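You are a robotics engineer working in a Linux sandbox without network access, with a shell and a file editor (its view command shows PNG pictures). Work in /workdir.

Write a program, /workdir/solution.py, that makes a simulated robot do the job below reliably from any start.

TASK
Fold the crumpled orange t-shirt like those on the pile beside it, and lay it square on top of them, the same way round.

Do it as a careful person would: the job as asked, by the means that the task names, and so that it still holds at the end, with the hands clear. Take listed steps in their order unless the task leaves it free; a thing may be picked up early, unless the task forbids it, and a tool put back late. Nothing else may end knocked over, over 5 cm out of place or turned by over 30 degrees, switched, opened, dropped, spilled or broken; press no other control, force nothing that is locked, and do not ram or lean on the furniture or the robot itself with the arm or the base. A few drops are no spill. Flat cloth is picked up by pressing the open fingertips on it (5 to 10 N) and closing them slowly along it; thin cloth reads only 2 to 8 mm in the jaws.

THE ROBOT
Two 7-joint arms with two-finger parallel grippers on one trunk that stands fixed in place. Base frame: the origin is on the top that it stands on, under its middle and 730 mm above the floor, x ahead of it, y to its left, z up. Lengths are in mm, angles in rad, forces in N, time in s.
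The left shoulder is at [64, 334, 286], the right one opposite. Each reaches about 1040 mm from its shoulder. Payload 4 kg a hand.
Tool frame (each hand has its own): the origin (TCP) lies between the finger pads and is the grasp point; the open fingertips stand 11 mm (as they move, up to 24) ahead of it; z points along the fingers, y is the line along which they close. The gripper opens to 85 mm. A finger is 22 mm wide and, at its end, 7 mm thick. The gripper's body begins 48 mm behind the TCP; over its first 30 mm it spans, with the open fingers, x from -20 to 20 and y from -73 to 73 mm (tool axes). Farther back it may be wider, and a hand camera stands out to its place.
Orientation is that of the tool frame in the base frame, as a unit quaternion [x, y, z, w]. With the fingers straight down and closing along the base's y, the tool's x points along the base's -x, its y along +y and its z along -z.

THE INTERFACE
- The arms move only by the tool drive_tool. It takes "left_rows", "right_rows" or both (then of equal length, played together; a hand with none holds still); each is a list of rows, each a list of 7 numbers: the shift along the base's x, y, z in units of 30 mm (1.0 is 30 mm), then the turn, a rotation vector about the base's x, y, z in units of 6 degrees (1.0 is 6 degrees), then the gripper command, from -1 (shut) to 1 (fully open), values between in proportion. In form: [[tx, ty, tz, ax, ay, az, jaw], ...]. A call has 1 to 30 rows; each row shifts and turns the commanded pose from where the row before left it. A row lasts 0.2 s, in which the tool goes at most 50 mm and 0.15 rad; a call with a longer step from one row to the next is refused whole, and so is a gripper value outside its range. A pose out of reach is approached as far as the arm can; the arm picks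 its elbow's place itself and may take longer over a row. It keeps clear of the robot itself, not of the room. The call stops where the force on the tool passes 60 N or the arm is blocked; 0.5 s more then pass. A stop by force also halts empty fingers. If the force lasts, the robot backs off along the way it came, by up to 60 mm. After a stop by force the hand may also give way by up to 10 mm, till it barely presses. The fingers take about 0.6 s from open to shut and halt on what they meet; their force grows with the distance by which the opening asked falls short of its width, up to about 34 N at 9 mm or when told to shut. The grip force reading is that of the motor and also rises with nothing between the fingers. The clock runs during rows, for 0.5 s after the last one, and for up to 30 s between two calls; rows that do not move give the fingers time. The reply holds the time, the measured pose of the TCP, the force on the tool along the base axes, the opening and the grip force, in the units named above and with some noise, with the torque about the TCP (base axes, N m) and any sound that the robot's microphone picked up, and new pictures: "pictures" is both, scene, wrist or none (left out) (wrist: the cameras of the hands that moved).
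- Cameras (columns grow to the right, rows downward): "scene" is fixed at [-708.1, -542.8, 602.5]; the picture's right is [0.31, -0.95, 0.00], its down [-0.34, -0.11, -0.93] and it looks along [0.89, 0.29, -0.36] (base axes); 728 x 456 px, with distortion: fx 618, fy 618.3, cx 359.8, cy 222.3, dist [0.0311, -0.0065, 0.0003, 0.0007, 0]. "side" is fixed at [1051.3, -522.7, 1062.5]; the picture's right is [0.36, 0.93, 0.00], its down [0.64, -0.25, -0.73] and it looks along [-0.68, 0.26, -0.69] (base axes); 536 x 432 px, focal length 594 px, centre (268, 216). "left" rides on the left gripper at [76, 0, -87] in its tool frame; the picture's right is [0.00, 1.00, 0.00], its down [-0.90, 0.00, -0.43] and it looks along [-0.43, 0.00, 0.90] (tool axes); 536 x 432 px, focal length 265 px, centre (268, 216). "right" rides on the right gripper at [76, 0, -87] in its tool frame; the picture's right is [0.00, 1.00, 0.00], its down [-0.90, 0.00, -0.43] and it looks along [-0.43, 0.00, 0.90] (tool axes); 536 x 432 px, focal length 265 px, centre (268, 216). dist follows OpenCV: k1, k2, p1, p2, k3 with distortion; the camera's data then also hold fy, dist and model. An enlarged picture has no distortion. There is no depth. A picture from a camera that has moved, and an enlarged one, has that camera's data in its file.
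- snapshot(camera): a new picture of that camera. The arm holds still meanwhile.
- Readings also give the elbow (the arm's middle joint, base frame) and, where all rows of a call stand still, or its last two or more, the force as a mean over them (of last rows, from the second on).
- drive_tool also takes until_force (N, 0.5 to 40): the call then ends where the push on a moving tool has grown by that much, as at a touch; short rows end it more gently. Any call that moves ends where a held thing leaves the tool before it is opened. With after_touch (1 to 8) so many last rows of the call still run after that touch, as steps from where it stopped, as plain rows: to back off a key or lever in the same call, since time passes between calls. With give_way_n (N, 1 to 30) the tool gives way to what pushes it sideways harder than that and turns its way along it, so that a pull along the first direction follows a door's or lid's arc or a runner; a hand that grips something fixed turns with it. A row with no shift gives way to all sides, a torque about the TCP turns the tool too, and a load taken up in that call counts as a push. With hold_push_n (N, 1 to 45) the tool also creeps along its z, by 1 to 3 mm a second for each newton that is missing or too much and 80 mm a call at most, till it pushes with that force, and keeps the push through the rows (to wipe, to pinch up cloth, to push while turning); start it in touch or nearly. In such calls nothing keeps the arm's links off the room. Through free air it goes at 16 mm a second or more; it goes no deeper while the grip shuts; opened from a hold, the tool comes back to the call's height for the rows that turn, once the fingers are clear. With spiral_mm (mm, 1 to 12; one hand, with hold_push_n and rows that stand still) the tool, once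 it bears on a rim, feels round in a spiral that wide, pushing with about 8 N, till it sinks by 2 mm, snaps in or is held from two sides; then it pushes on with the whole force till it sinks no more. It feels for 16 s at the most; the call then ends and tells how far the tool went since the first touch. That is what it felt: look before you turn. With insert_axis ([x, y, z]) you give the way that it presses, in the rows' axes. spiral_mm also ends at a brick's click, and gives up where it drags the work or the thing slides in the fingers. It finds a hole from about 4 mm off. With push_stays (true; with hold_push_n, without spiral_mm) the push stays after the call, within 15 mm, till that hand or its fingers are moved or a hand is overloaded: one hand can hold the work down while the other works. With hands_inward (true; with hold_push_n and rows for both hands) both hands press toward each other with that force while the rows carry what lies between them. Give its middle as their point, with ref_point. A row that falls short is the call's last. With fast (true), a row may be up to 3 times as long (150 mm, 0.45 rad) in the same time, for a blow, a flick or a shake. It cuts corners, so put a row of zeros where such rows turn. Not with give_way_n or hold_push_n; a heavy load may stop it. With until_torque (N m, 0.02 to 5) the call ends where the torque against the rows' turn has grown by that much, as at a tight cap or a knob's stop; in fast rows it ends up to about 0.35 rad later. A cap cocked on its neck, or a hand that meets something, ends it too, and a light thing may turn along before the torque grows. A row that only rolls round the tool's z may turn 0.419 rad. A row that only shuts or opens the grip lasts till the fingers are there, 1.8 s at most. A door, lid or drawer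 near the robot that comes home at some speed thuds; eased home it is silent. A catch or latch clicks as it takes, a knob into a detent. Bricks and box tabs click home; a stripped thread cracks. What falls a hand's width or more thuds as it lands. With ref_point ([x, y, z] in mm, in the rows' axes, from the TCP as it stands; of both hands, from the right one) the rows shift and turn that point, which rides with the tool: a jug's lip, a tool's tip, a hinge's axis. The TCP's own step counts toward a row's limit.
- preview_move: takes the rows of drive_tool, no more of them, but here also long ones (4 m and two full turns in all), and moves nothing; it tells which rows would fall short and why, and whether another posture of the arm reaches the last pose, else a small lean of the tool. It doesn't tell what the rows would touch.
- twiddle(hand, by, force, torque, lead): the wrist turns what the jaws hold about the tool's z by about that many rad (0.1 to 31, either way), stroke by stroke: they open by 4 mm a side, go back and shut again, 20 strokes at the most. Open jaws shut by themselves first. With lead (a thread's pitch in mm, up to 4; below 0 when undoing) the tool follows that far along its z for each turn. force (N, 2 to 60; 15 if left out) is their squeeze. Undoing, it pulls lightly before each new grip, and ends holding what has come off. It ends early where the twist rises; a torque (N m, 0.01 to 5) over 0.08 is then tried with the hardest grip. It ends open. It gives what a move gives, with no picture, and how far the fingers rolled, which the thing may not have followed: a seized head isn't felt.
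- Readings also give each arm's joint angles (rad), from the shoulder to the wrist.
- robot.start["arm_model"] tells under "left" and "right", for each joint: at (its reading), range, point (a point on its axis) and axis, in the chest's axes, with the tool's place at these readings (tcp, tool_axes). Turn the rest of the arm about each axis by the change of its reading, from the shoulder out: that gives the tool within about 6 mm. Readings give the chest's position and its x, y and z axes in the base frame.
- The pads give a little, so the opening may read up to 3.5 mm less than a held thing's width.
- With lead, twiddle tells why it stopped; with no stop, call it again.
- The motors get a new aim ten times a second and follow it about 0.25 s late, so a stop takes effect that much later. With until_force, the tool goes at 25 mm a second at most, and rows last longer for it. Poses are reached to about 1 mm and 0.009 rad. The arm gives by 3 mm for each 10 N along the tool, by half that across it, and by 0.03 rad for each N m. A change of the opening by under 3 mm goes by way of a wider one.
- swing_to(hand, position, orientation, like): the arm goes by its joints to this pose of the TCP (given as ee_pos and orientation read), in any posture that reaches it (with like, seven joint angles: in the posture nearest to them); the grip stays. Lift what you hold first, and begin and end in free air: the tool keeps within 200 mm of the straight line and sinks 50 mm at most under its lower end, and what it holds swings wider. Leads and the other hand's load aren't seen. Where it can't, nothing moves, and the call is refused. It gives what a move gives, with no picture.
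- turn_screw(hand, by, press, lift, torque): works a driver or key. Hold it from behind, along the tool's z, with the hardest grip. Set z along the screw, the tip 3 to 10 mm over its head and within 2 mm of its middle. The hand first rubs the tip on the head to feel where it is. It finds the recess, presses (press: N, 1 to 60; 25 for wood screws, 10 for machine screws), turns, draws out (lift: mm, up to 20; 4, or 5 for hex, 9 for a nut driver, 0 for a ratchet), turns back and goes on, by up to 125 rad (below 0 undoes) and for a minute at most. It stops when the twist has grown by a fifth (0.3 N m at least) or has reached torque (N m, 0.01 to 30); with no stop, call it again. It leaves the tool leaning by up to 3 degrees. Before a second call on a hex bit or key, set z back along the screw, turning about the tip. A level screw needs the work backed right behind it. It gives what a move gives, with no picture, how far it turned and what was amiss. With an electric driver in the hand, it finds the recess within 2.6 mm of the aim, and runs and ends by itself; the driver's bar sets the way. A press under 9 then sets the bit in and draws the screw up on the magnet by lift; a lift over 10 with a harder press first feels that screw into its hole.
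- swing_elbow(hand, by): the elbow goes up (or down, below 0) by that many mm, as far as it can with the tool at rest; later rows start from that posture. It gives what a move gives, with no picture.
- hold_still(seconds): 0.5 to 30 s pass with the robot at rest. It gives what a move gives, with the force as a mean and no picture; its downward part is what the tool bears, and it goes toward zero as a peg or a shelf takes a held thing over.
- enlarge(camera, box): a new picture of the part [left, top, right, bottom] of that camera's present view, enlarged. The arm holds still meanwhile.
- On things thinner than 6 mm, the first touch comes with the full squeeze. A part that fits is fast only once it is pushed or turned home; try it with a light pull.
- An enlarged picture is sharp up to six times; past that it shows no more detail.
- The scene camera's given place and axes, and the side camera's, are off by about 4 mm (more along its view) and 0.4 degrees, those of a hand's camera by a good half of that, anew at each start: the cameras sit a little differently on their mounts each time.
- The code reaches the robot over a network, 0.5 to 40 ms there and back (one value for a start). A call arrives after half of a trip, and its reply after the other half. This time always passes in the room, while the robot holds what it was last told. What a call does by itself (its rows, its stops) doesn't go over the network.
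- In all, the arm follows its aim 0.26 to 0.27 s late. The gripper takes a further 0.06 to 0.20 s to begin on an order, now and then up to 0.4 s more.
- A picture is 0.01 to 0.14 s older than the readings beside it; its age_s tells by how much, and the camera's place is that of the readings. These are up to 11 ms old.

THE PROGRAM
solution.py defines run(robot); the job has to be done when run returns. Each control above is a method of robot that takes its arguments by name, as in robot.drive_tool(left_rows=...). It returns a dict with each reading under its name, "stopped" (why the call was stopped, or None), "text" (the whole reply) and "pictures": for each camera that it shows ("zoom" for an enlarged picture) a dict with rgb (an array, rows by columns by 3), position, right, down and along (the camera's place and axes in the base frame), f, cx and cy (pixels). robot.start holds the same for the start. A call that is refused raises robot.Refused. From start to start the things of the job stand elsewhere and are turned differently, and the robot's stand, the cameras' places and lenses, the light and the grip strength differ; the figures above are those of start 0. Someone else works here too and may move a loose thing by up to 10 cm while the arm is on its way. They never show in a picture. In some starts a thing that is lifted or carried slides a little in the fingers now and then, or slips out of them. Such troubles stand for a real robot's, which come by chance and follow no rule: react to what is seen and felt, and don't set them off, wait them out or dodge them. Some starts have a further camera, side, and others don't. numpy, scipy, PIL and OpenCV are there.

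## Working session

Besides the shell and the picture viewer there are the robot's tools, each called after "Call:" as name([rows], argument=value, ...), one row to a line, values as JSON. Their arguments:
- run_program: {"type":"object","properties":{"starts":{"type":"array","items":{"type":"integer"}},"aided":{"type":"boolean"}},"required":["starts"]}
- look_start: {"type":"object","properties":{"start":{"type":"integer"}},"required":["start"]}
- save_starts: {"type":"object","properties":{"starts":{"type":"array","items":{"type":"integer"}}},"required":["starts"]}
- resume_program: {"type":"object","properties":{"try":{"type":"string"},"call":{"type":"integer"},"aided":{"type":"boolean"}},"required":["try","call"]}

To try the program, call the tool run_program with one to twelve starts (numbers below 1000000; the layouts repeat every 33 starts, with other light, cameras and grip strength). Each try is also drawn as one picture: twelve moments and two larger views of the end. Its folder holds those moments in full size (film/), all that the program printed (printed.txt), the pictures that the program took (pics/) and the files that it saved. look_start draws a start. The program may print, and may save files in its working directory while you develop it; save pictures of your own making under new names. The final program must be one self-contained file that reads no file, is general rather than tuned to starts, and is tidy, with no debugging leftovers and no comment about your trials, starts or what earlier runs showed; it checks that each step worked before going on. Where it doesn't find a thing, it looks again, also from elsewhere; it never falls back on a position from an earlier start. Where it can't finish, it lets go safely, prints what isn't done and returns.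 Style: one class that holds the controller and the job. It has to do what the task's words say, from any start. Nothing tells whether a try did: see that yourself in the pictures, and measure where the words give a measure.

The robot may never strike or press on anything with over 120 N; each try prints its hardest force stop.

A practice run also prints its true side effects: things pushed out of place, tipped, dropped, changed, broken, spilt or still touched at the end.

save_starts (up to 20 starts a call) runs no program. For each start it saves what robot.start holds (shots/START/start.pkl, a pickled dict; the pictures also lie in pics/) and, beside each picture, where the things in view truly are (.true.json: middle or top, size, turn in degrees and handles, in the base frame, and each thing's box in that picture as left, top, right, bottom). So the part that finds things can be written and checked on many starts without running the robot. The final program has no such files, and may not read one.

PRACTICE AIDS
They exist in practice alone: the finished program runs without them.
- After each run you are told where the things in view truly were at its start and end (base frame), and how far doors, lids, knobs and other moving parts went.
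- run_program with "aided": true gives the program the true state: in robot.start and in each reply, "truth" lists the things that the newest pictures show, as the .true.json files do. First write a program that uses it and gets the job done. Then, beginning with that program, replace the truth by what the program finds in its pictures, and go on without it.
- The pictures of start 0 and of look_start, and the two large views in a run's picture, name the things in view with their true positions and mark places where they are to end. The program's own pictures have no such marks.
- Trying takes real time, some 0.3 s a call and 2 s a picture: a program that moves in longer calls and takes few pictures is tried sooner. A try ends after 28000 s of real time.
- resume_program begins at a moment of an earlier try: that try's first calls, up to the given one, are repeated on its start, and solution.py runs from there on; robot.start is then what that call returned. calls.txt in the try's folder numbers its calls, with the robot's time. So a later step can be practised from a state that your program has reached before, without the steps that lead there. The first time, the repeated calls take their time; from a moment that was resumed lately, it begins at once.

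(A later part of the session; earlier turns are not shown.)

View /workdir/dev/o.png

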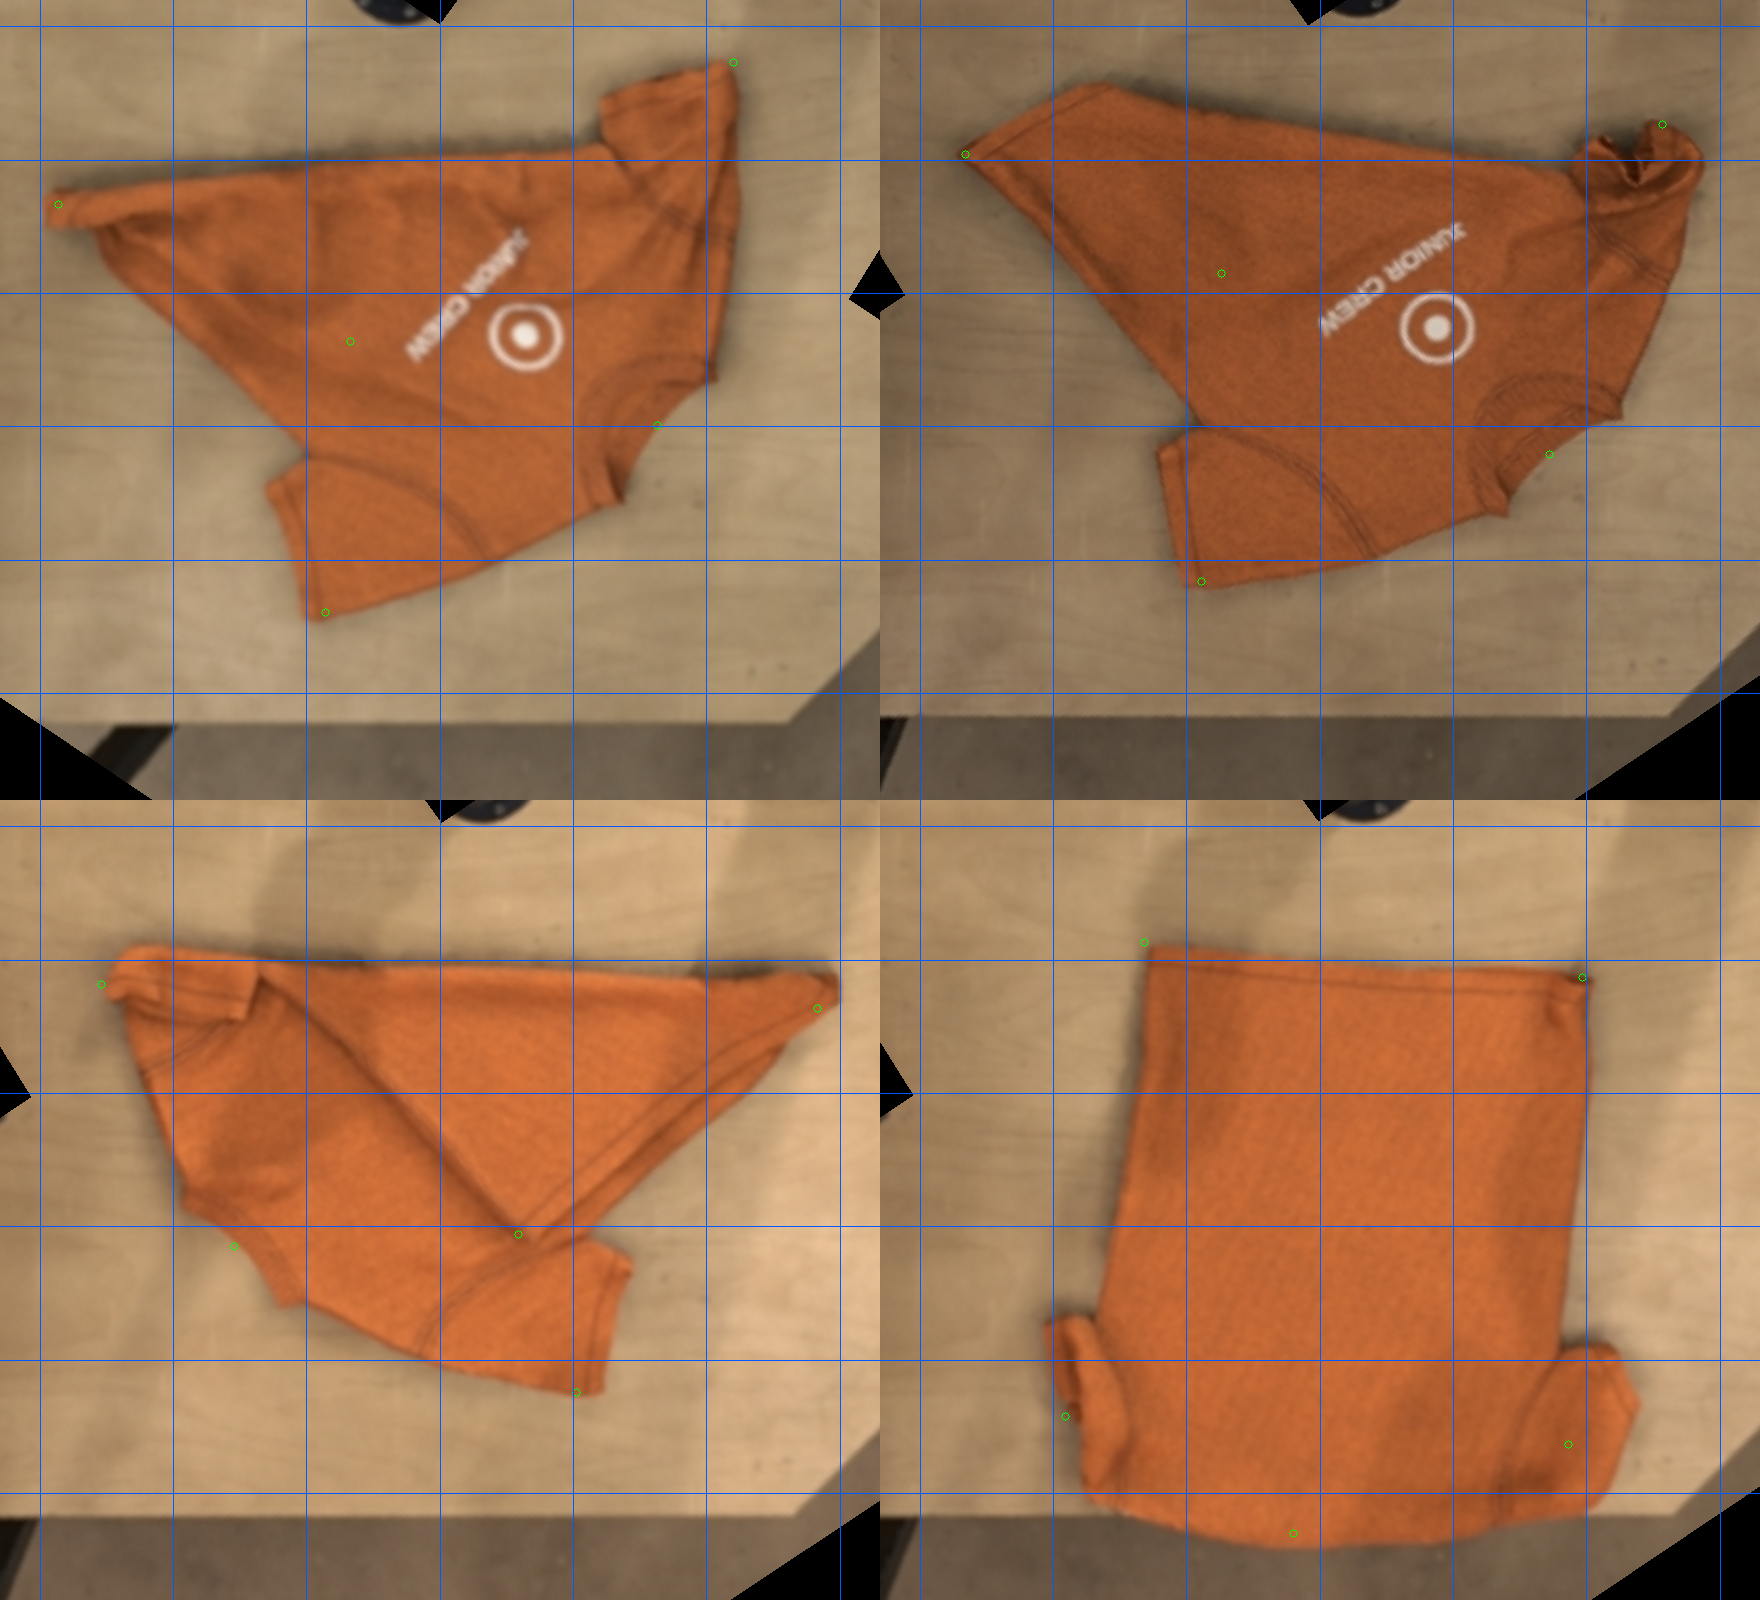

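```bash
cd /workdir && ls . src dev runs | head -120 && cat src/a_geom.py
```

```text
.:
dev
pics
runs
shots
solution.py
src
start0

dev:
e1.py
e2.py
e3.py
e4.py
e5.py
geo.py
lay.py
lg.py
lib0.py
m.py
mock.py
mont.py
mos.py
o.png
pin.py
pole.py
rm.py
scene0.png
scene1.png
scene2.png
sh.py
side0.png
side1.png
side2.png
t1.py
v1.py

runs:
003_start11
004_start10
004_start12
004_start4
004_start8
004_start9
005_start0
005_start1
005_start11
005_start13
005_start15
005_start17
005_start2
005_start23
005_start24
005_start3
005_start4
005_start7
006_start10
006_start12
006_start14
006_start16
006_start20
006_start28
006_start31
006_start32
006_start4
006_start5
006_start8
006_start9
007_start10
007_start12
007_start14
007_start16
007_start20
007_start28
007_start31
007_start32
007_start4
007_start5
007_start8
007_start9

src:
a_geom.py
c_motion.py
dev_log.py
"""Spread a crumpled t-shirt, fold it like those on the pile and lay it on top of them."""
import itertools

import cv2
import numpy as np
from scipy import ndimage, optimize
from scipy.spatial import cKDTree
from scipy.spatial.transform import Rotation

# A hand's pose is [x, y, z, yaw, lean x, lean y]: with no lean the fingers point down, the tool's x
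# (the camera's side) points along yaw, and the lean tips the fingers that many rad toward x and y.
HANDS = ("left", "right")
OTHER = {"left": "right", "right": "left"}
SHOULDER = {"left": np.array([60.0, 330.0, 286.0]), "right": np.array([60.0, -330.0, 286.0])}
UPPER_ARM, FOREARM, HAND_LENGTH = 421.0, 314.0, 310.0
FINGERTIP = 23.0
CAMERA_AT, CAMERA_PITCH = np.array([76.0, 0.0, -87.0]), 0.445
# The fixed parts of the robot as capsules (end, end, radius): mast, head, mast plate, arm columns.
TRUNK = [((0, 0, 90), (-160, 0, 800), 24), ((-120, -70, 850), (-120, 70, 850), 75), ((-80, 0, 60), (50, 0, 60), 50),
         ((60, 330, 0), (60, 330, 290), 50), ((60, -330, 0), (60, -330, 290), 50)]
ARM_RADII = np.array([50, 55, 45, 45, 50, 48, 48, 45, 36, 36, 28, 22], float)


def wrap(angle):
    return (angle + np.pi) % (2 * np.pi) - np.pi


def heading(angle):
    return np.stack([np.cos(angle), np.sin(angle)], -1)


def bearing(vector):
    return np.arctan2(vector[..., 1], vector[..., 0])


def length(vector):
    return np.sqrt((vector * vector).sum(-1))


def blend(a, b, share):
    """Points between a and b, one row for each share."""
    return np.asarray(a, float) + np.multiply.outer(share, np.asarray(b, float) - a)


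def placed(points, origin, angle):
    """Points (across, along) of a frame at origin whose 'along' points toward angle."""
    points, along = np.asarray(points, float), heading(np.asarray(angle, float))[..., None, :]
    across = np.stack([along[..., 1], -along[..., 0]], -1)
    return np.asarray(origin, float)[..., None, :] + points[..., :1] * across + points[..., 1:] * along


def local(points, origin, angle):
    """The inverse of placed, for one frame."""
    return (np.asarray(points, float) - origin) @ np.array([heading(angle - np.pi / 2), heading(angle)]).T


def tool_axes(pose):
    yaw, lx, ly = pose[..., 3], pose[..., 4], pose[..., 5]
    lean = np.hypot(lx, ly)
    sine, versine = np.sinc(lean / np.pi), -0.5 * np.sinc(lean / (2 * np.pi)) ** 2
    share = np.cos(yaw) * lx + np.sin(yaw) * ly
    x = np.stack([np.cos(yaw) + share * versine * lx, np.sin(yaw) + share * versine * ly, share * sine], -1)
    z = np.stack([lx * sine, ly * sine, -np.cos(lean)], -1)
    return x, np.cross(z, x), z


def rotation(pose):
    return Rotation.from_matrix(np.stack(tool_axes(pose), -1))


def azimuth(hand, point):
    """The direction of a point from the arm's column; the cut lies on the arm's outer rear side."""
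    side = np.sign(SHOULDER[hand][1])
    return wrap(bearing(point[..., :2] - SHOULDER[hand][:2]) + 0.6 * side) - 0.6 * side


def elbow_angles(out, up):
    """For a wrist so far out and up from the shoulder: its distance and the two links' elevations."""
    span = np.hypot(out, up)
    d = np.clip(span, 120.0, UPPER_ARM + FOREARM - 0.1)
    rise = np.arctan2(up, out)
    upper = rise + np.arccos((UPPER_ARM ** 2 + d * d - FOREARM ** 2) / (2 * UPPER_ARM * d))
    fore = rise - np.arccos((FOREARM ** 2 + d * d - UPPER_ARM ** 2) / (2 * FOREARM * d))
    return span, upper, fore


def lean_table():
    """The least outward lean with which the hand reaches each (radius, height), on a 20 mm grid."""
    radius, height, lean = np.meshgrid(np.arange(0, 1100, 20.0), np.arange(0, 1000, 20.0),
                                       np.linspace(-0.7, 1.7, 97), indexing="ij")
    out = radius - HAND_LENGTH * np.sin(lean)
    span, _, fore = elbow_angles(out, height + HAND_LENGTH * np.cos(lean) - SHOULDER["left"][2])
    slack = np.minimum.reduce([690 - span, span - 280, 300 * (1.86 - np.abs(fore + np.pi / 2 - lean)), out - 90])
    best = np.argmax(np.minimum(slack, 0) - np.abs(lean), -1)
    return ndimage.gaussian_filter(lean[0, 0][best], 0.8, mode="nearest")


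LEAN_TABLE = lean_table()


def reach_lean(hand, point):
    radius = length(point[..., :2] - SHOULDER[hand][:2])
    lean = ndimage.map_coordinates(LEAN_TABLE, [radius.ravel() / 20, point[..., 2].ravel() / 20], order=1, mode="nearest")
    return lean.reshape(radius.shape)[..., None] * heading(azimuth(hand, point))


def posed(hand, xy, z, yaw=None):
    """The pose at a place that leans no more than it has to; without a yaw the camera faces outward."""
    xy = np.asarray(xy, float)
    point = np.concatenate([xy, np.broadcast_to(z, xy.shape[:-1])[..., None]], -1)
    yaw = azimuth(hand, point) if yaw is None else np.broadcast_to(yaw, xy.shape[:-1])
    return np.concatenate([point, np.asarray(yaw)[..., None], reach_lean(hand, point)], -1)


def arm_shape(hand, pose):
    """The centres of the spheres that cover the arm, elbow up, and the slack in its joints (about mm)."""
    x, y, z = tool_axes(pose)
    tcp, shoulder = pose[..., :3], SHOULDER[hand]
    wrist = tcp - HAND_LENGTH * z
    out, turn = length(wrist[..., :2] - shoulder[:2]), azimuth(hand, wrist)
    span, upper, _ = elbow_angles(out, wrist[..., 2] - shoulder[2])
    elbow = shoulder + UPPER_ARM * np.concatenate([np.cos(upper)[..., None] * heading(turn), np.sin(upper)[..., None]], -1)
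    fore = wrist - elbow
    bend = np.arccos(np.clip((fore * z).sum(-1) / length(fore), -1, 1))
    slack = [728 - span, 1.5 * (span - 248), 300 * (2.02 - bend), out - 45,
             300 * (3.15 - np.abs(turn)), 150 * (2.95 - np.abs(pose[..., 3] - turn))]
    centres = [(shoulder + 2 * elbow) / 3, elbow, elbow + fore / 3, wrist - fore / 3, wrist, tcp - 225 * z, tcp - 145 * z,
               tcp - 160 * z + 55 * x, tcp - 75 * z + 30 * y, tcp - 75 * z - 30 * y, tcp - 87 * z + 76 * x, tcp - 10 * z]
    return np.stack(centres, -2), np.stack(slack, -1)


def trunk_distance(points):
    nearest = np.inf
    for a, b, radius in TRUNK:
        offset, axis = points - a, np.subtract(b, a, dtype=float)
        along = np.clip(offset @ axis / (axis @ axis), 0, 1)
        nearest = np.minimum(nearest, length(offset - along[..., None] * axis) - radius)
    return nearest


def margins(poses):
    """How far (mm) one arm or both are from each joint limit, from the trunk and from each other."""
    found, spheres = [], []
    for hand, pose in poses.items():
        centres, slack = arm_shape(hand, pose)
        found += [slack, trunk_distance(centres) - ARM_RADII]
        spheres.append(centres)
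    if len(spheres) == 2:
        found.append((length(spheres[0][..., None, :] - spheres[1][..., None, :, :]) - ARM_RADII).min(-1) - ARM_RADII)
    shape = found[-1].shape[:-1]
    return np.concatenate([np.broadcast_to(part, shape + part.shape[-1:]) for part in found], -1)


def clearance(poses):
    return margins(poses).min(-1)


def led(hand, points, start, end, share):
    """A path through the points whose yaw and lean pass from those of start to those of end."""
    lean = reach_lean(hand, points)
    lean += blend(start[4:] - reach_lean(hand, start[:3]), end[4:] - reach_lean(hand, end[:3]), share)
    return np.column_stack([points, blend(start[3], end[3], share), lean])


def swung(hand, start, end, share):
    """A first guess at a way: round the arm's column, and drawn in where it has to pass the mast."""
    base, ends = SHOULDER[hand][:2], np.array([start, end])
    first, last = azimuth(hand, ends)
    turn, radius, z = blend(first, last, share), blend(*length(ends[:, :2] - base), share), blend(start[2], end[2], share)
    mast = -2.0 * np.sign(base[1])
    if (first - mast) * (last - mast) < 0:
        middle = np.clip((mast - first) / (last - first), 0.35, 0.65)
        turn = np.interp(share, [0, middle, 1], [first, mast, last])
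        pull = np.interp(share, [0, middle - 0.12, middle + 0.12, 1], [0, 1, 1, 0])
        radius += pull * (185 - radius)
        z += pull * (np.clip(z, 330, 590) - z)
    way = led(hand, np.column_stack([base + radius[:, None] * heading(turn), z]), start, end, share)
    way[:, 3] = turn + blend(start[3] - first, end[3] - last, share)
    return way


def route(starts, ends, floor):
    """Smooth ways for the hands in ends that keep clear of the robot and, between their ends, above floor."""
    share, order = np.linspace(0, 1, 31), np.arange(1, 8)
    waves, scale = np.sin(np.pi * np.outer(share, order)) / order, np.array([1, 1, 1, 1 / 150, 1 / 250, 1 / 250])
    moving, stiffness = list(ends), (1 + 0.1 * order ** 2)[:, None]
    lines = np.array([blend(starts[hand], ends[hand], share) for hand in moving])
    guess = np.array([swung(hand, starts[hand], ends[hand], share) for hand in moving])
    lowest = np.array([np.minimum.reduce([np.full_like(share, floor), line[0, 2] + 2500 * share, line[-1, 2] + 2500 * (1 - share)])
                       for line in lines])
    nudges = np.vstack([np.zeros(6 * len(moving)), np.eye(6 * len(moving))]).reshape(-1, len(moving), 1, 6) * scale

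    def ways(bends):
        return lines + waves @ bends.reshape(len(moving), -1, 6) * scale

    def cost(bends):
        tried = ways(bends) + nudges
        poses = {**starts, **{hand: tried[:, i] for i, hand in enumerate(moving)}}
        harm = (np.maximum(30 - margins(poses), 0) ** 2).sum(-1) + (np.maximum(lowest - tried[..., 2], 0) ** 2).sum(1)
        slope = (harm[1:] - harm[0]).reshape(len(moving), 6, -1).transpose(0, 2, 1)
        bends = bends.reshape(len(moving), -1, 6)
        return 20 * harm[0].sum() + (stiffness * bends ** 2).sum(), (20 * waves.T @ slope + 2 * stiffness * bends).ravel()

    first = (np.linalg.pinv(waves) @ ((guess - lines) / scale)).ravel()
    best = optimize.minimize(cost, first, jac=True, method="L-BFGS-B", options={"maxfun": 45, "ftol": 2e-3}).x
    found = dict(zip(moving, ways(best)))
    return found, clearance({**starts, **found}).min()
```

```bash
cd /workdir && cat src/c_motion.py src/dev_log.py dev/e5.py
```

```text
class Mishap(Exception):
    """A step did not go as planned; the job goes on from a new look."""


class ShirtFolder:
    def __init__(self, robot):
        self.robot, self.reply = robot, dict(robot.start)
        self.pose = {hand: self.measured(hand) for hand in HANDS}
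        self.jaw = {hand: float(np.clip(self.reply[hand + "_width"], 0, 85)) for hand in HANDS}
        self.rows = {hand: [] for hand in HANDS}
        self.room = self.pile = None

    # ---- moving ----

    def call(self, name, **arguments):
        reply = getattr(self.robot, name)(**arguments)
        self.reply.update(reply)
        return reply

    def measured(self, hand):
        point = np.array(self.reply[hand + "_ee_pos"], float)
        turn = Rotation.from_quat(self.reply[hand + "_orientation"])
        z = turn.apply([0, 0, 1])
        lean = np.arccos(np.clip(-z[2], -1, 1)) * heading(bearing(z))
        x = (Rotation.from_rotvec([-lean[1], lean[0], 0]) * turn).apply([1, 0, 0])
        outward = azimuth(hand, point)
        return np.array([*point, outward + wrap(bearing(x) - outward), *lean])

    def queue(self, ways, pace=48.0, ramp=1):
        """Add rows that follow the ways at up to pace mm a row, easing in and out over ramp rows."""
        turn = 0.14 if pace < 50 else 0.25
        effort = 1e-6
        for hand, way in ways.items():
            turns, wrist = rotation(way), way[:, :3] - HAND_LENGTH * tool_axes(way)[2]
            effort = np.maximum.reduce([effort + np.zeros(len(way) - 1), length(np.diff(way[:, :3], axis=0)) / pace,
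                                        (turns[1:] * turns[:-1].inv()).magnitude() / turn,
                                        np.abs(np.diff(azimuth(hand, wrist))) / 0.25])
        spent = np.concatenate([[0], np.cumsum(effort)])
        for count in itertools.count(1):
            rank = np.arange(1, count + 1)
            speeds = np.minimum(1, np.minimum(rank, rank[::-1]) / (ramp + 1))
            if speeds.sum() >= spent[-1]:
                break
        for mark in np.cumsum(speeds) * spent[-1] / speeds.sum():
            self.step({hand: np.array([np.interp(mark, spent, part) for part in way.T]) for hand, way in ways.items()})

    def step(self, poses=None):
        """Add one row that ends at these poses; the other hands stand still."""
        for hand in HANDS:
            before, after = self.pose[hand], (poses or {}).get(hand, self.pose[hand])
            turn = (rotation(after) * rotation(before).inv()).as_rotvec(degrees=True)
            self.rows[hand].append([*map(float, (after - before)[:3] / 30), *map(float, turn / 6), self.jaw[hand] / 42.5 - 1])
            self.pose[hand] = after

    def send(self, hands=HANDS, **options):
        """Play the queued rows, and make sure that the hands got there."""
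        rows, self.rows = self.rows, {hand: [] for hand in HANDS}
        for first in range(0, len(rows["left"]), 30):
            batch = {hand + "_rows": rows[hand][first:first + 30] for hand in hands}
            steps = np.concatenate(list(batch.values()))
            fast = length(steps[:, :3]).max() > 1.65 or length(steps[:, 3:6]).max() > 1.42
            reply = self.call("drive_tool", **batch, **options, **({"fast": True} if fast else {}))
            if reply["stopped"]:
                self.pose = {hand: self.measured(hand) for hand in HANDS}
                raise Mishap(reply["stopped"])
        off = {hand: self.measured(hand) for hand in HANDS}
        if "hold_push_n" in options:
            for hand in hands:
                self.pose[hand] = np.concatenate([off[hand][:3], self.pose[hand][3:]])
        elif max(length(off[hand][:3] - self.pose[hand][:3]) for hand in HANDS) > 25:
            self.pose = off
            raise Mishap("an arm fell short of its aim")

    def travel(self, goals, floor=130.0, pace=90.0, ramp=1):
        """Queue a way round the robot's own parts; where both hands cannot go at once, they take turns."""
        ways, spare = route(self.pose, goals, floor)
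        plans = [(spare, [ways])]
        if spare < 0 and len(goals) == 2:
            for first, second in itertools.permutations(goals):
                one, spare_one = route(self.pose, {first: goals[first]}, floor)
                two, spare_two = route({**self.pose, first: goals[first]}, {second: goals[second]}, floor)
                plans.append((min(spare_one, spare_two), [one, two]))
        spare, legs = max(plans, key=lambda plan: plan[0])
        if spare < min(-20, clearance(self.pose) - 10):
            raise Mishap("no free way for the arms")
        for ways in legs:
            self.queue(ways, pace, ramp)

    def shift(self, hands, offset, pace=48.0, ramp=0):
        self.queue({hand: np.array([self.pose[hand], self.pose[hand] + [*offset, 0, 0, 0]]) for hand in hands}, pace, ramp)

    def swing(self, hand, pose):
        """Go by the joints to a pose, and arrive with the elbow up."""
        wrist, side = pose[:3] - HAND_LENGTH * tool_axes(pose)[2], -np.sign(SHOULDER[hand][1])
        _, upper, fore = elbow_angles(length(wrist[:2] - SHOULDER[hand][:2]), wrist[2] - SHOULDER[hand][2])
        turn = azimuth(hand, wrist)
        like = [side * turn, np.pi / 2 - upper, 0, upper - fore, 0, fore + np.pi / 2 - length(pose[4:]), side * (pose[3] - turn)]
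        reply = self.call("swing_to", hand=hand, position=pose[:3].tolist(), orientation=rotation(pose).as_quat().tolist(),
                          like=[float(angle) for angle in like])
        self.pose[hand] = self.measured(hand)
        if reply["stopped"]:
            raise Mishap(reply["stopped"])

    def follow(self, paths, pace=48.0, ramp=1, yaws=None):
        """Queue a way along points for each hand; they keep their yaw unless given another."""
        ways = {}
        for hand, points in paths.items():
            start = self.pose[hand]
            points = np.vstack([start[:3], points])
            points = ndimage.zoom(points, (max(1, 24 / len(points)), 1), order=1)
            end = posed(hand, points[-1, :2], points[-1, 2], (yaws or {}).get(hand, start[3]))
            ways[hand] = led(hand, points, start, end, np.linspace(0, 1, len(points)))
        self.queue(ways, pace, ramp)

    @staticmethod
    def outlook(hand, turn, radius=230.0, lean=0.6, z=500.0):
        """A high pose near the arm's column from which its camera looks out along turn."""
        return np.array([*SHOULDER[hand][:2] + radius * heading(turn), z, turn, *lean * heading(turn)])


import time as _time, json as _json, pickle as _pickle, traceback as _tb


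class DevMixin:
    def __init__(self, robot):
        self._t0 = _time.time(); self._n = 0; self._log = open('log.txt', 'w')
        super().__init__(robot)

    def note(self, *a):
        with np.printoptions(precision=2, suppress=True, linewidth=200):
            print(*a, file=self._log, flush=True)

    def call(self, name, **k):
        r = super().call(name, **k); self._n += 1
        if name in ('snapshot', 'enlarge'):
            self.note(f'#{self._n} {name} {k}')
        else:
            n = len(k.get('left_rows', k.get('right_rows', [])))
            self.note(f"#{self._n} [{_time.time()-self._t0:.0f} t={r.get('t')}] {name} n={n}", {a: b for a, b in k.items() if 'rows' not in a and name == 'drive_tool'})
            for h in HANDS:
                if h + '_ee_pos' in r:
                    m = self.measured(h)
                    self.note(f"     {h[0]} {m[:3].round()} {m[3:]} err {(m-self.pose[h])[:3].round(1)} {np.degrees((rotation(m)*rotation(self.pose[h]).inv()).magnitude()):.1f} F{r[h+'_wrist_force']} w{r[h+'_width']} g{r[h+'_grasp_force']} q{np.round(r[h+'_joint angles'],2)}")
            for l in r['text'].split('\n'):
                if not l.startswith(('t:', 'left_', 'right_', 'chest', 'left joints', 'right joints')): self.note('     !', l[:300])
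        for t in r.get('truth', []):
            if 'crew' in t['name']:
                self.truth = t; self.note('     TRUTH', {a: b for a, b in t.items() if a not in ('name', 'box')})
            elif t['centre'][2] > 45: self.true_pile = t
        return r


VARIANTS = [('right', .6, 'A', 'H1', 'K1', 'hold'), ('right', .6, 'B', 'H1', 'K1', 'pos'), ('right', .6, 'C', 'H2', 'K1', 'hold'),
            ('right', .6, 'D', 'H3', 'K1', 'pos'), ('right', .75, 'A', 'H3', 'K1', 'pos'), ('right', .75, 'B', 'H2', 'K2', 'hold'),
            ('right', .75, 'C', 'H1', 'K2', 'pos'), ('right', .75, 'E', 'H1', 'K1', 'hold'), ('right', .9, 'A', 'H2', 'K1', 'hold'),
            ('right', .9, 'B', 'H3', 'K2', 'pos'), ('right', .48, 'A', 'F4', '', 'hold'), ('left', .6, 'B', 'H1', 'K1', 'hold')]
SG = {'left': 1, 'right': -1}


def unit(v):
    return v / length(v)


class Dev(DevMixin, ShirtFolder):
    def pts(self):
        return np.array(self.truth['own_corners'] + [self.truth['neck']], float)

    def shot(self, tag):
        self.note('SHOT', tag, self._n)
        for cam in ('scene', 'side'):
            if cam in self.robot.start['pictures']: self.call('snapshot', camera=cam)

    def grip_pose(self, h, xy, closing, want=None, z=24.):
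        az = azimuth(h, np.asarray(xy, float)); yaw = az + wrap(2 * (closing + np.pi / 2 - az)) / 2
        if want is not None and np.cos(yaw - want) < 0: yaw = az + wrap(yaw + np.pi - az)
        p = posed(h, xy, z, yaw)
        if length(np.asarray(xy) - (-100, 0)) < 105 and abs(xy[1]) < 45:
            p[3] = np.pi * np.sign(az); p[4:] = (.25, 0); p[2] = z + 2
        elif length(p[4:]) > .1: p[3] = az; p[2] = z * np.cos(length(p[4:])) + 10 * np.sin(length(p[4:]))
        return p

    def pinch(self, grips, opening=42., others=None, extra=0., floor=110.):
        for attempt in range(2):
            for h in grips: self.jaw[h] = opening
            up = np.array([0, 0, 70., 0, 0, 0])
            self.travel({**(others or {}), **{h: g + up for h, g in grips.items()}}, floor)
            mode = self.mode if not attempt else 'slow'
            for f in (.5, .18, 0):
                self.step({h: g + f * up + [0, 0, extra - 3 * (mode == 'pos') * (f == 0), 0, 0, 0] for h, g in grips.items()})
            if mode == 'pos':
                self.step()
                for h in grips: self.jaw[h] = 0.
                self.step(); self.send()
            else:
                self.send()
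                for w in ((0,) if mode == 'hold' else (.66, .33, 0)):
                    for h in grips: self.jaw[h] = w * opening
                    self.step()
                keep = {h: list(r) for h, r in self.rows.items()}
                try: self.send(list(grips), hold_push_n=7)
                except self.robot.Refused as e:
                    self.note('REFUSED', e)
                    for h in grips: self.rows = {k: list(r) for k, r in keep.items()}; self.send([h], hold_push_n=7)
            grips = {h: g for h, g in grips.items() if self.reply[h + '_width'] < 1.2}
            if not grips: return
            self.note('MISSED', list(grips)); others = None; opening += 16
            for h in grips: self.jaw[h] = opening
            self.shift(list(grips), (0, 0, 40))
        raise Mishap('nothing in the jaws')

    def release(self, hands, opening=46.):
        self.step()
        for h in hands: self.jaw[h] = opening
        self.step(); self.shift(hands, (0, 0, 60), 35)

    def look_pose(self, h, x=-390):
        return self.outlook(h, -2.55 * SG[h], 310, .55, 470)

    def park(self, h, z=330):
        return posed(h, (-200, 285 * SG[h]), z)

    def look(self, tag, hands=HANDS):
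        for h in hands: self.jaw[h] = 85.
        self.travel({h: self.look_pose(h) for h in hands}, 130); self.send(pictures='wrist'); self.shot(tag)

    def arc(self, h, to, height, z=32.):
        s = np.linspace(0, 1, 25)[1:]; p = self.pose[h]
        return np.column_stack([blend(p[:2], to, s), blend(p[2], z, s) + height * np.sin(np.pi * s) ** .9])

    def held(self, hands):
        for h in hands:
            if self.reply[h + '_width'] < 1.0: raise Mishap('slipped ' + h)

    def gate(self, h, az, z, rel=0.):
        az *= -SG[h]
        return posed(h, SHOULDER[h][:2] + 190 * heading(az), z, az + rel)

    def spread(self, one, frac):
        two = OTHER[one]; s = SG[one]
        self.swing(two, self.gate(two, 0.9, 450)); self.swing(two, self.gate(two, 2.6, 450))
        self.travel({two: self.park(two, 450)}, 400); self.send()
        self.swing(one, self.outlook(one, -.6 * s, 330, .5, 450)); self.call('snapshot', camera=one)
        c, tip = np.array(self.truth['centre'][:2]), self.pts()[3, :2]; u = unit(tip - c)
        self.pinch({one: self.grip_pose(one, tip - 20 * u, bearing(u) + np.pi / 2)})
        p = self.pose[one]; g = self.gate(one, 1.0, 590)
        self.follow({one: [[*(c * .6 + .4 * p[:2]), 220], [*(c * .6 + .4 * g[:2]), 480], g[:3]]}, 80, 2, {one: g[3]}); self.send(); self.held([one])
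        self.swing(one, self.gate(one, 2.6, 590)); self.shot('gate')
        self.follow({one: [[-340, s * 200, 615], [-480, -s * 50, 615]]}, 70, 2); self.step(); self.step()
        self.follow({one: [[-380, s * 300, 300]]}, 48, 1, {one: s * -1.57})
        self.jaw[two] = 85.; self.travel({two: self.look_pose(two)}, 400)
        self.send(pictures='wrist'); self.shot('trail'); self.held([one])
        P = self.pts(); far = P[np.argmax(length(P[:, :2] - self.pose[one][:2])), :2]; u = unit(far - self.pose[one][:2])
        if length(far - P[1, :2]) > 1: self.note('TAIL IS NOT b'); far = P[1, :2]
        self.pinch({two: self.grip_pose(two, far - 20 * u, bearing(u) + np.pi / 2)})
        self.follow({one: [[-450, s * 265, 390], [-640, s * 262, 410]], two: [[-470, -s * 200, 300], [-640, -s * 262, 410]]}, 70, 1, {one: s * -1.57, two: s * 1.57})
        self.send(); self.shot('diagonal'); self.held(HANDS)
        self.follow({h: [[-215, SG[h] * 262, 32]] for h in HANDS}); self.release(HANDS); self.look('diagonal down')
        for attempt in range(2):
            P = self.pts()[:, :2]; neck = P[4]; grips = {}
            for h, i in ((one, 3), (two, 2)):
                e = unit(P[i] - neck); n = np.array([-e[1], e[0]]); n *= np.sign(n @ (np.array(self.truth['centre'][:2]) - neck))
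                grips[h] = self.grip_pose(h, neck + frac * (P[i] - neck) + n * (22 - 28 * (1 - frac) * (not attempt or 1)), bearing(n))
            half = min(length(grips[one][:2] - grips[two][:2]) / 2 + 4, 270 * frac); self.note('half span', half)
            self.pinch(grips)
            hang = 505 - 75 * frac ** 2; mid = (self.pose[one][:2] + self.pose[two][:2]) / 2
            x0, x1 = (-680, -680 + hang + 25) if s < 0 else (-178, -178 - hang + 62)
            yaws = {h: -1.57 * SG[h] for h in HANDS}
            turn = {h: self.pose[h][:2] - mid for h in HANDS}
            self.follow({h: [[*(mid + 60 * unit(np.array(self.truth['centre'][:2]) - mid) + half * unit(turn[h] + [0, SG[h] * half])), 300], [(mid[0] + x0) / 2, SG[h] * half, hang - 10], [x0, SG[h] * half, hang + 10]] for h in HANDS}, 65, 2, yaws)
            self.send(); self.shot('shoulders'); self.held(HANDS)
            self.follow({h: [[x1, SG[h] * half, 32]] for h in HANDS}); self.release(HANDS); self.look('flat')
            if hasattr(self.robot, 'flatten'): self.robot.flatten(s); self.call('snapshot', camera='scene')
            P = self.pts()[:, :2]
            if length(P[0] - P[1]) > 240 and length(P[4] - (P[0] + P[1]) / 2) > 380: return
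        raise Mishap('not flat')

    def fold(self, side, halfv):
        P = self.pts()[:, :2]; hem = (P[0] + P[1]) / 2; neck = (P[4] + 0)
        ang = bearing(neck - hem); L = length(neck - hem); Q = local(P, hem, ang); self.note('frame', hem, ang, L, Q)
        W = lambda x, y: placed([(x, y)], hem, ang)[0]
        X = 105; hand_of = {sx: ('left' if W(sx * 100, 200)[1] > W(-sx * 100, 200)[1] else 'right') for sx in (1, -1)}
        pts = {}
        for sx in (1, -1):
            c = max(Q[:2], key=lambda q: q[0] * sx); t = max(Q[2:4], key=lambda q: q[0] * sx)
            pts[sx] = {'hem': c + (-20 * sx, 22), 'sleeve': t + (-42 * sx, -33), 'mid': np.array([c[0] - 18 * sx, L * .33]), 'pit': np.array([c[0] - 14 * sx, L * .56])}

        def turn_in(jobs, lean=0.):
            self.pinch({h: self.grip_pose(h, W(*pts[sx][k]), ang + np.pi / 2, want=ang + (np.pi if k != 'sleeve' else 0) if len({j[0] for j in jobs.values()}) < len(jobs) else None) for h, (sx, k) in jobs.items()},
                       others={h: self.park(h) for h in HANDS if h not in jobs}, floor=150)
            paths = {}
            for h, (sx, k) in jobs.items():
                m, y = pts[sx][k]; d = abs(m) - X
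                paths[h] = self.arc(h, W(sx * (X - d + 8), y), max(.75 * d, 35))
            before = dict(self.pose)
            if lean:
                ways = {h: led(h, np.vstack([before[h][:3], paths[h]]), before[h], np.array([*paths[h][-1], before[h][3], *(lean * unit(paths[h][-1, :2] - before[h][:2]))]), np.linspace(0, 1, 25)) for h in jobs}
                self.queue(ways, 40, 1)
            else: self.follow(paths, 40)
            self.release(list(jobs)); self.send(pictures='wrist')

        both = lambda k: turn_in({hand_of[sx]: (sx, k) for sx in (1, -1)}, .3)
        each = lambda k: [turn_in({hand_of[sx]: (sx, k)}) for sx in (1, -1)]
        if side == 'A':
            for sx in (1, -1):
                near, far = ('sleeve', 'hem') if neck[0] > hem[0] else ('hem', 'sleeve')
                turn_in({hand_of[sx]: (sx, near), hand_of[-sx]: (sx, far)})
                if sx == 1: self.look('one side')
        else:
            first, second = {'B': ('sleeve', 'hem'), 'C': ('mid', 'sleeve'), 'D': ('hem', 'sleeve'), 'E': ('pit', 'hem')}[side]
            (each if first in ('sleeve', 'pit') else both)(first); self.look(first)
            (each if second == 'sleeve' else both)(second)
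        self.look('strip')
        if halfv == 'F4':
            h = 'left'; self.pinch({h: self.grip_pose(h, W(0, L - 22), ang)}, 50., others={'right': self.park('right')})
            return h, L
        y0, y1 = (L - 30, 42) if halfv != 'H3' else (24, L - 40)
        if halfv == 'H2':
            hands = {'left': 0}; y0 = L - 22; y1 = 34
        else: hands = {hand_of[sx]: sx * 76 for sx in (1, -1)}
        self.pinch({h: self.grip_pose(h, W(x, y0), ang, want=ang - np.sign(x) * np.pi / 2 if x else None) for h, x in hands.items()}, 52., extra=2)
        self.follow({h: self.arc(h, W(x, y1), 175, 38) for h, x in hands.items()}, 45); self.release(list(hands)); self.look('packet')
        fold_y = L / 2 + (6 if halfv != 'H3' else -6); sgn = 1 if halfv != 'H3' else -1
        if self.kind == 'K1': y = fold_y - sgn * 24
        else: y = 24 if halfv != 'H3' else L - 24
        h = 'left'; self.pinch({h: self.grip_pose(h, W(0, y), ang)}, 64., others={'right': self.park('right')}, extra=2)
        out = ang + (0 if (self.kind == 'K1') == (sgn > 0) else np.pi)   # direction from the packet toward the grip
        self.chest = out + (np.pi if halfv != 'H3' else 0); self.out = out
        return h, 225.

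    def place(self, h, hang, halfv):
        p = self.pose[h]; pile = np.array(self.true_pile['centre'][:2]); z = hang + 115
        if halfv == 'F4':
            P = self.pts()[:, :2]; self.out = bearing(P[4] - (P[0] + P[1]) / 2); self.chest = self.out; z = 585
        toward = p[:2] - .6 * min(hang, 300) * heading(self.out)
        rel = np.sign(wrap(p[3] - azimuth(h, p))) * 1.57; g = self.gate(h, 2.6, z, rel)
        self.follow({h: [[*toward, .8 * hang], [*(toward + g[:2]) / 2, z], g[:3]]}, 55, 2, {h: g[3]}); self.send(); self.shot('hanging packet'); self.held([h])
        self.swing(h, self.gate(h, .7, z, rel))
        go = 1 if self.kind == 'K1' else -1    # the grip ends at this end of the pile (+x is the fold end)
        want = np.pi if go > 0 else 0.          # the chest faces the trailing side
        if halfv == 'F4': want = 0.
        az = azimuth(h, pile); yaw = az + wrap(p[3] + want - self.chest - az)
        if halfv == 'F4':
            self.follow({h: [[pile[0] - 135, pile[1], 62 + hang + 15]]}, 60, 1, {h: yaw}); self.send(); self.shot('over pile')
            self.follow({h: [[pile[0] + 125, pile[1], 62 + hang / 2 + 10]]}); self.follow({h: [[pile[0] - 98, pile[1], 106]]})
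        else:
            self.follow({h: [[pile[0] - go * 135, pile[1], z]]}, 60, 1, {h: yaw}); self.send(); self.shot('over pile')
            a = np.linspace(0, np.pi / 2, 12)
            self.follow({h: np.column_stack([pile[0] + go * (-135 + 233 * np.sin(a) ** 1.3), 0 * a + pile[1], 98 + (hang - 15) * np.cos(a) ** 1.3])}, 40)
        self.release([h], 60.); self.jaw[h] = 85.
        self.travel({h: np.array([pile[0] - 60, pile[1], 380, 0, .4, 0])}, 200); self.send(pictures='wrist'); self.shot('end')

    def go(self):
        c = self.robot.start['left_ee_pos']
        key = [(356.9, 118.5), (456.1, 58.2), (452.5, 82.3), (537.9, 75.5), (441.3, 129.3, 298.8), (455.3, 62.3), (441.1, 129.5, 301.1), (451.4, 86.8), (441.9, 126.4), (452.7, 81.1), (366.3, 85.3), (535.9, 90.6)]
        v = int(np.argmin([np.abs(np.subtract(k, c[:len(k)])).sum() for k in key]))
        one, frac, side, halfv, self.kind, self.mode = VARIANTS[v]; print('variant', v, VARIANTS[v])
        try:
            if one == 'left': self.swing('left', self.outlook('left', .45, 300))
            self.spread(one, frac)
            self.place(*self.fold(side, halfv), halfv)
        except Exception as e:
            self.note(_tb.format_exc()); print('ENDED', repr(e)[:150])
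            self.shot('mishap')


def run(robot):
    Dev(robot).go()
```

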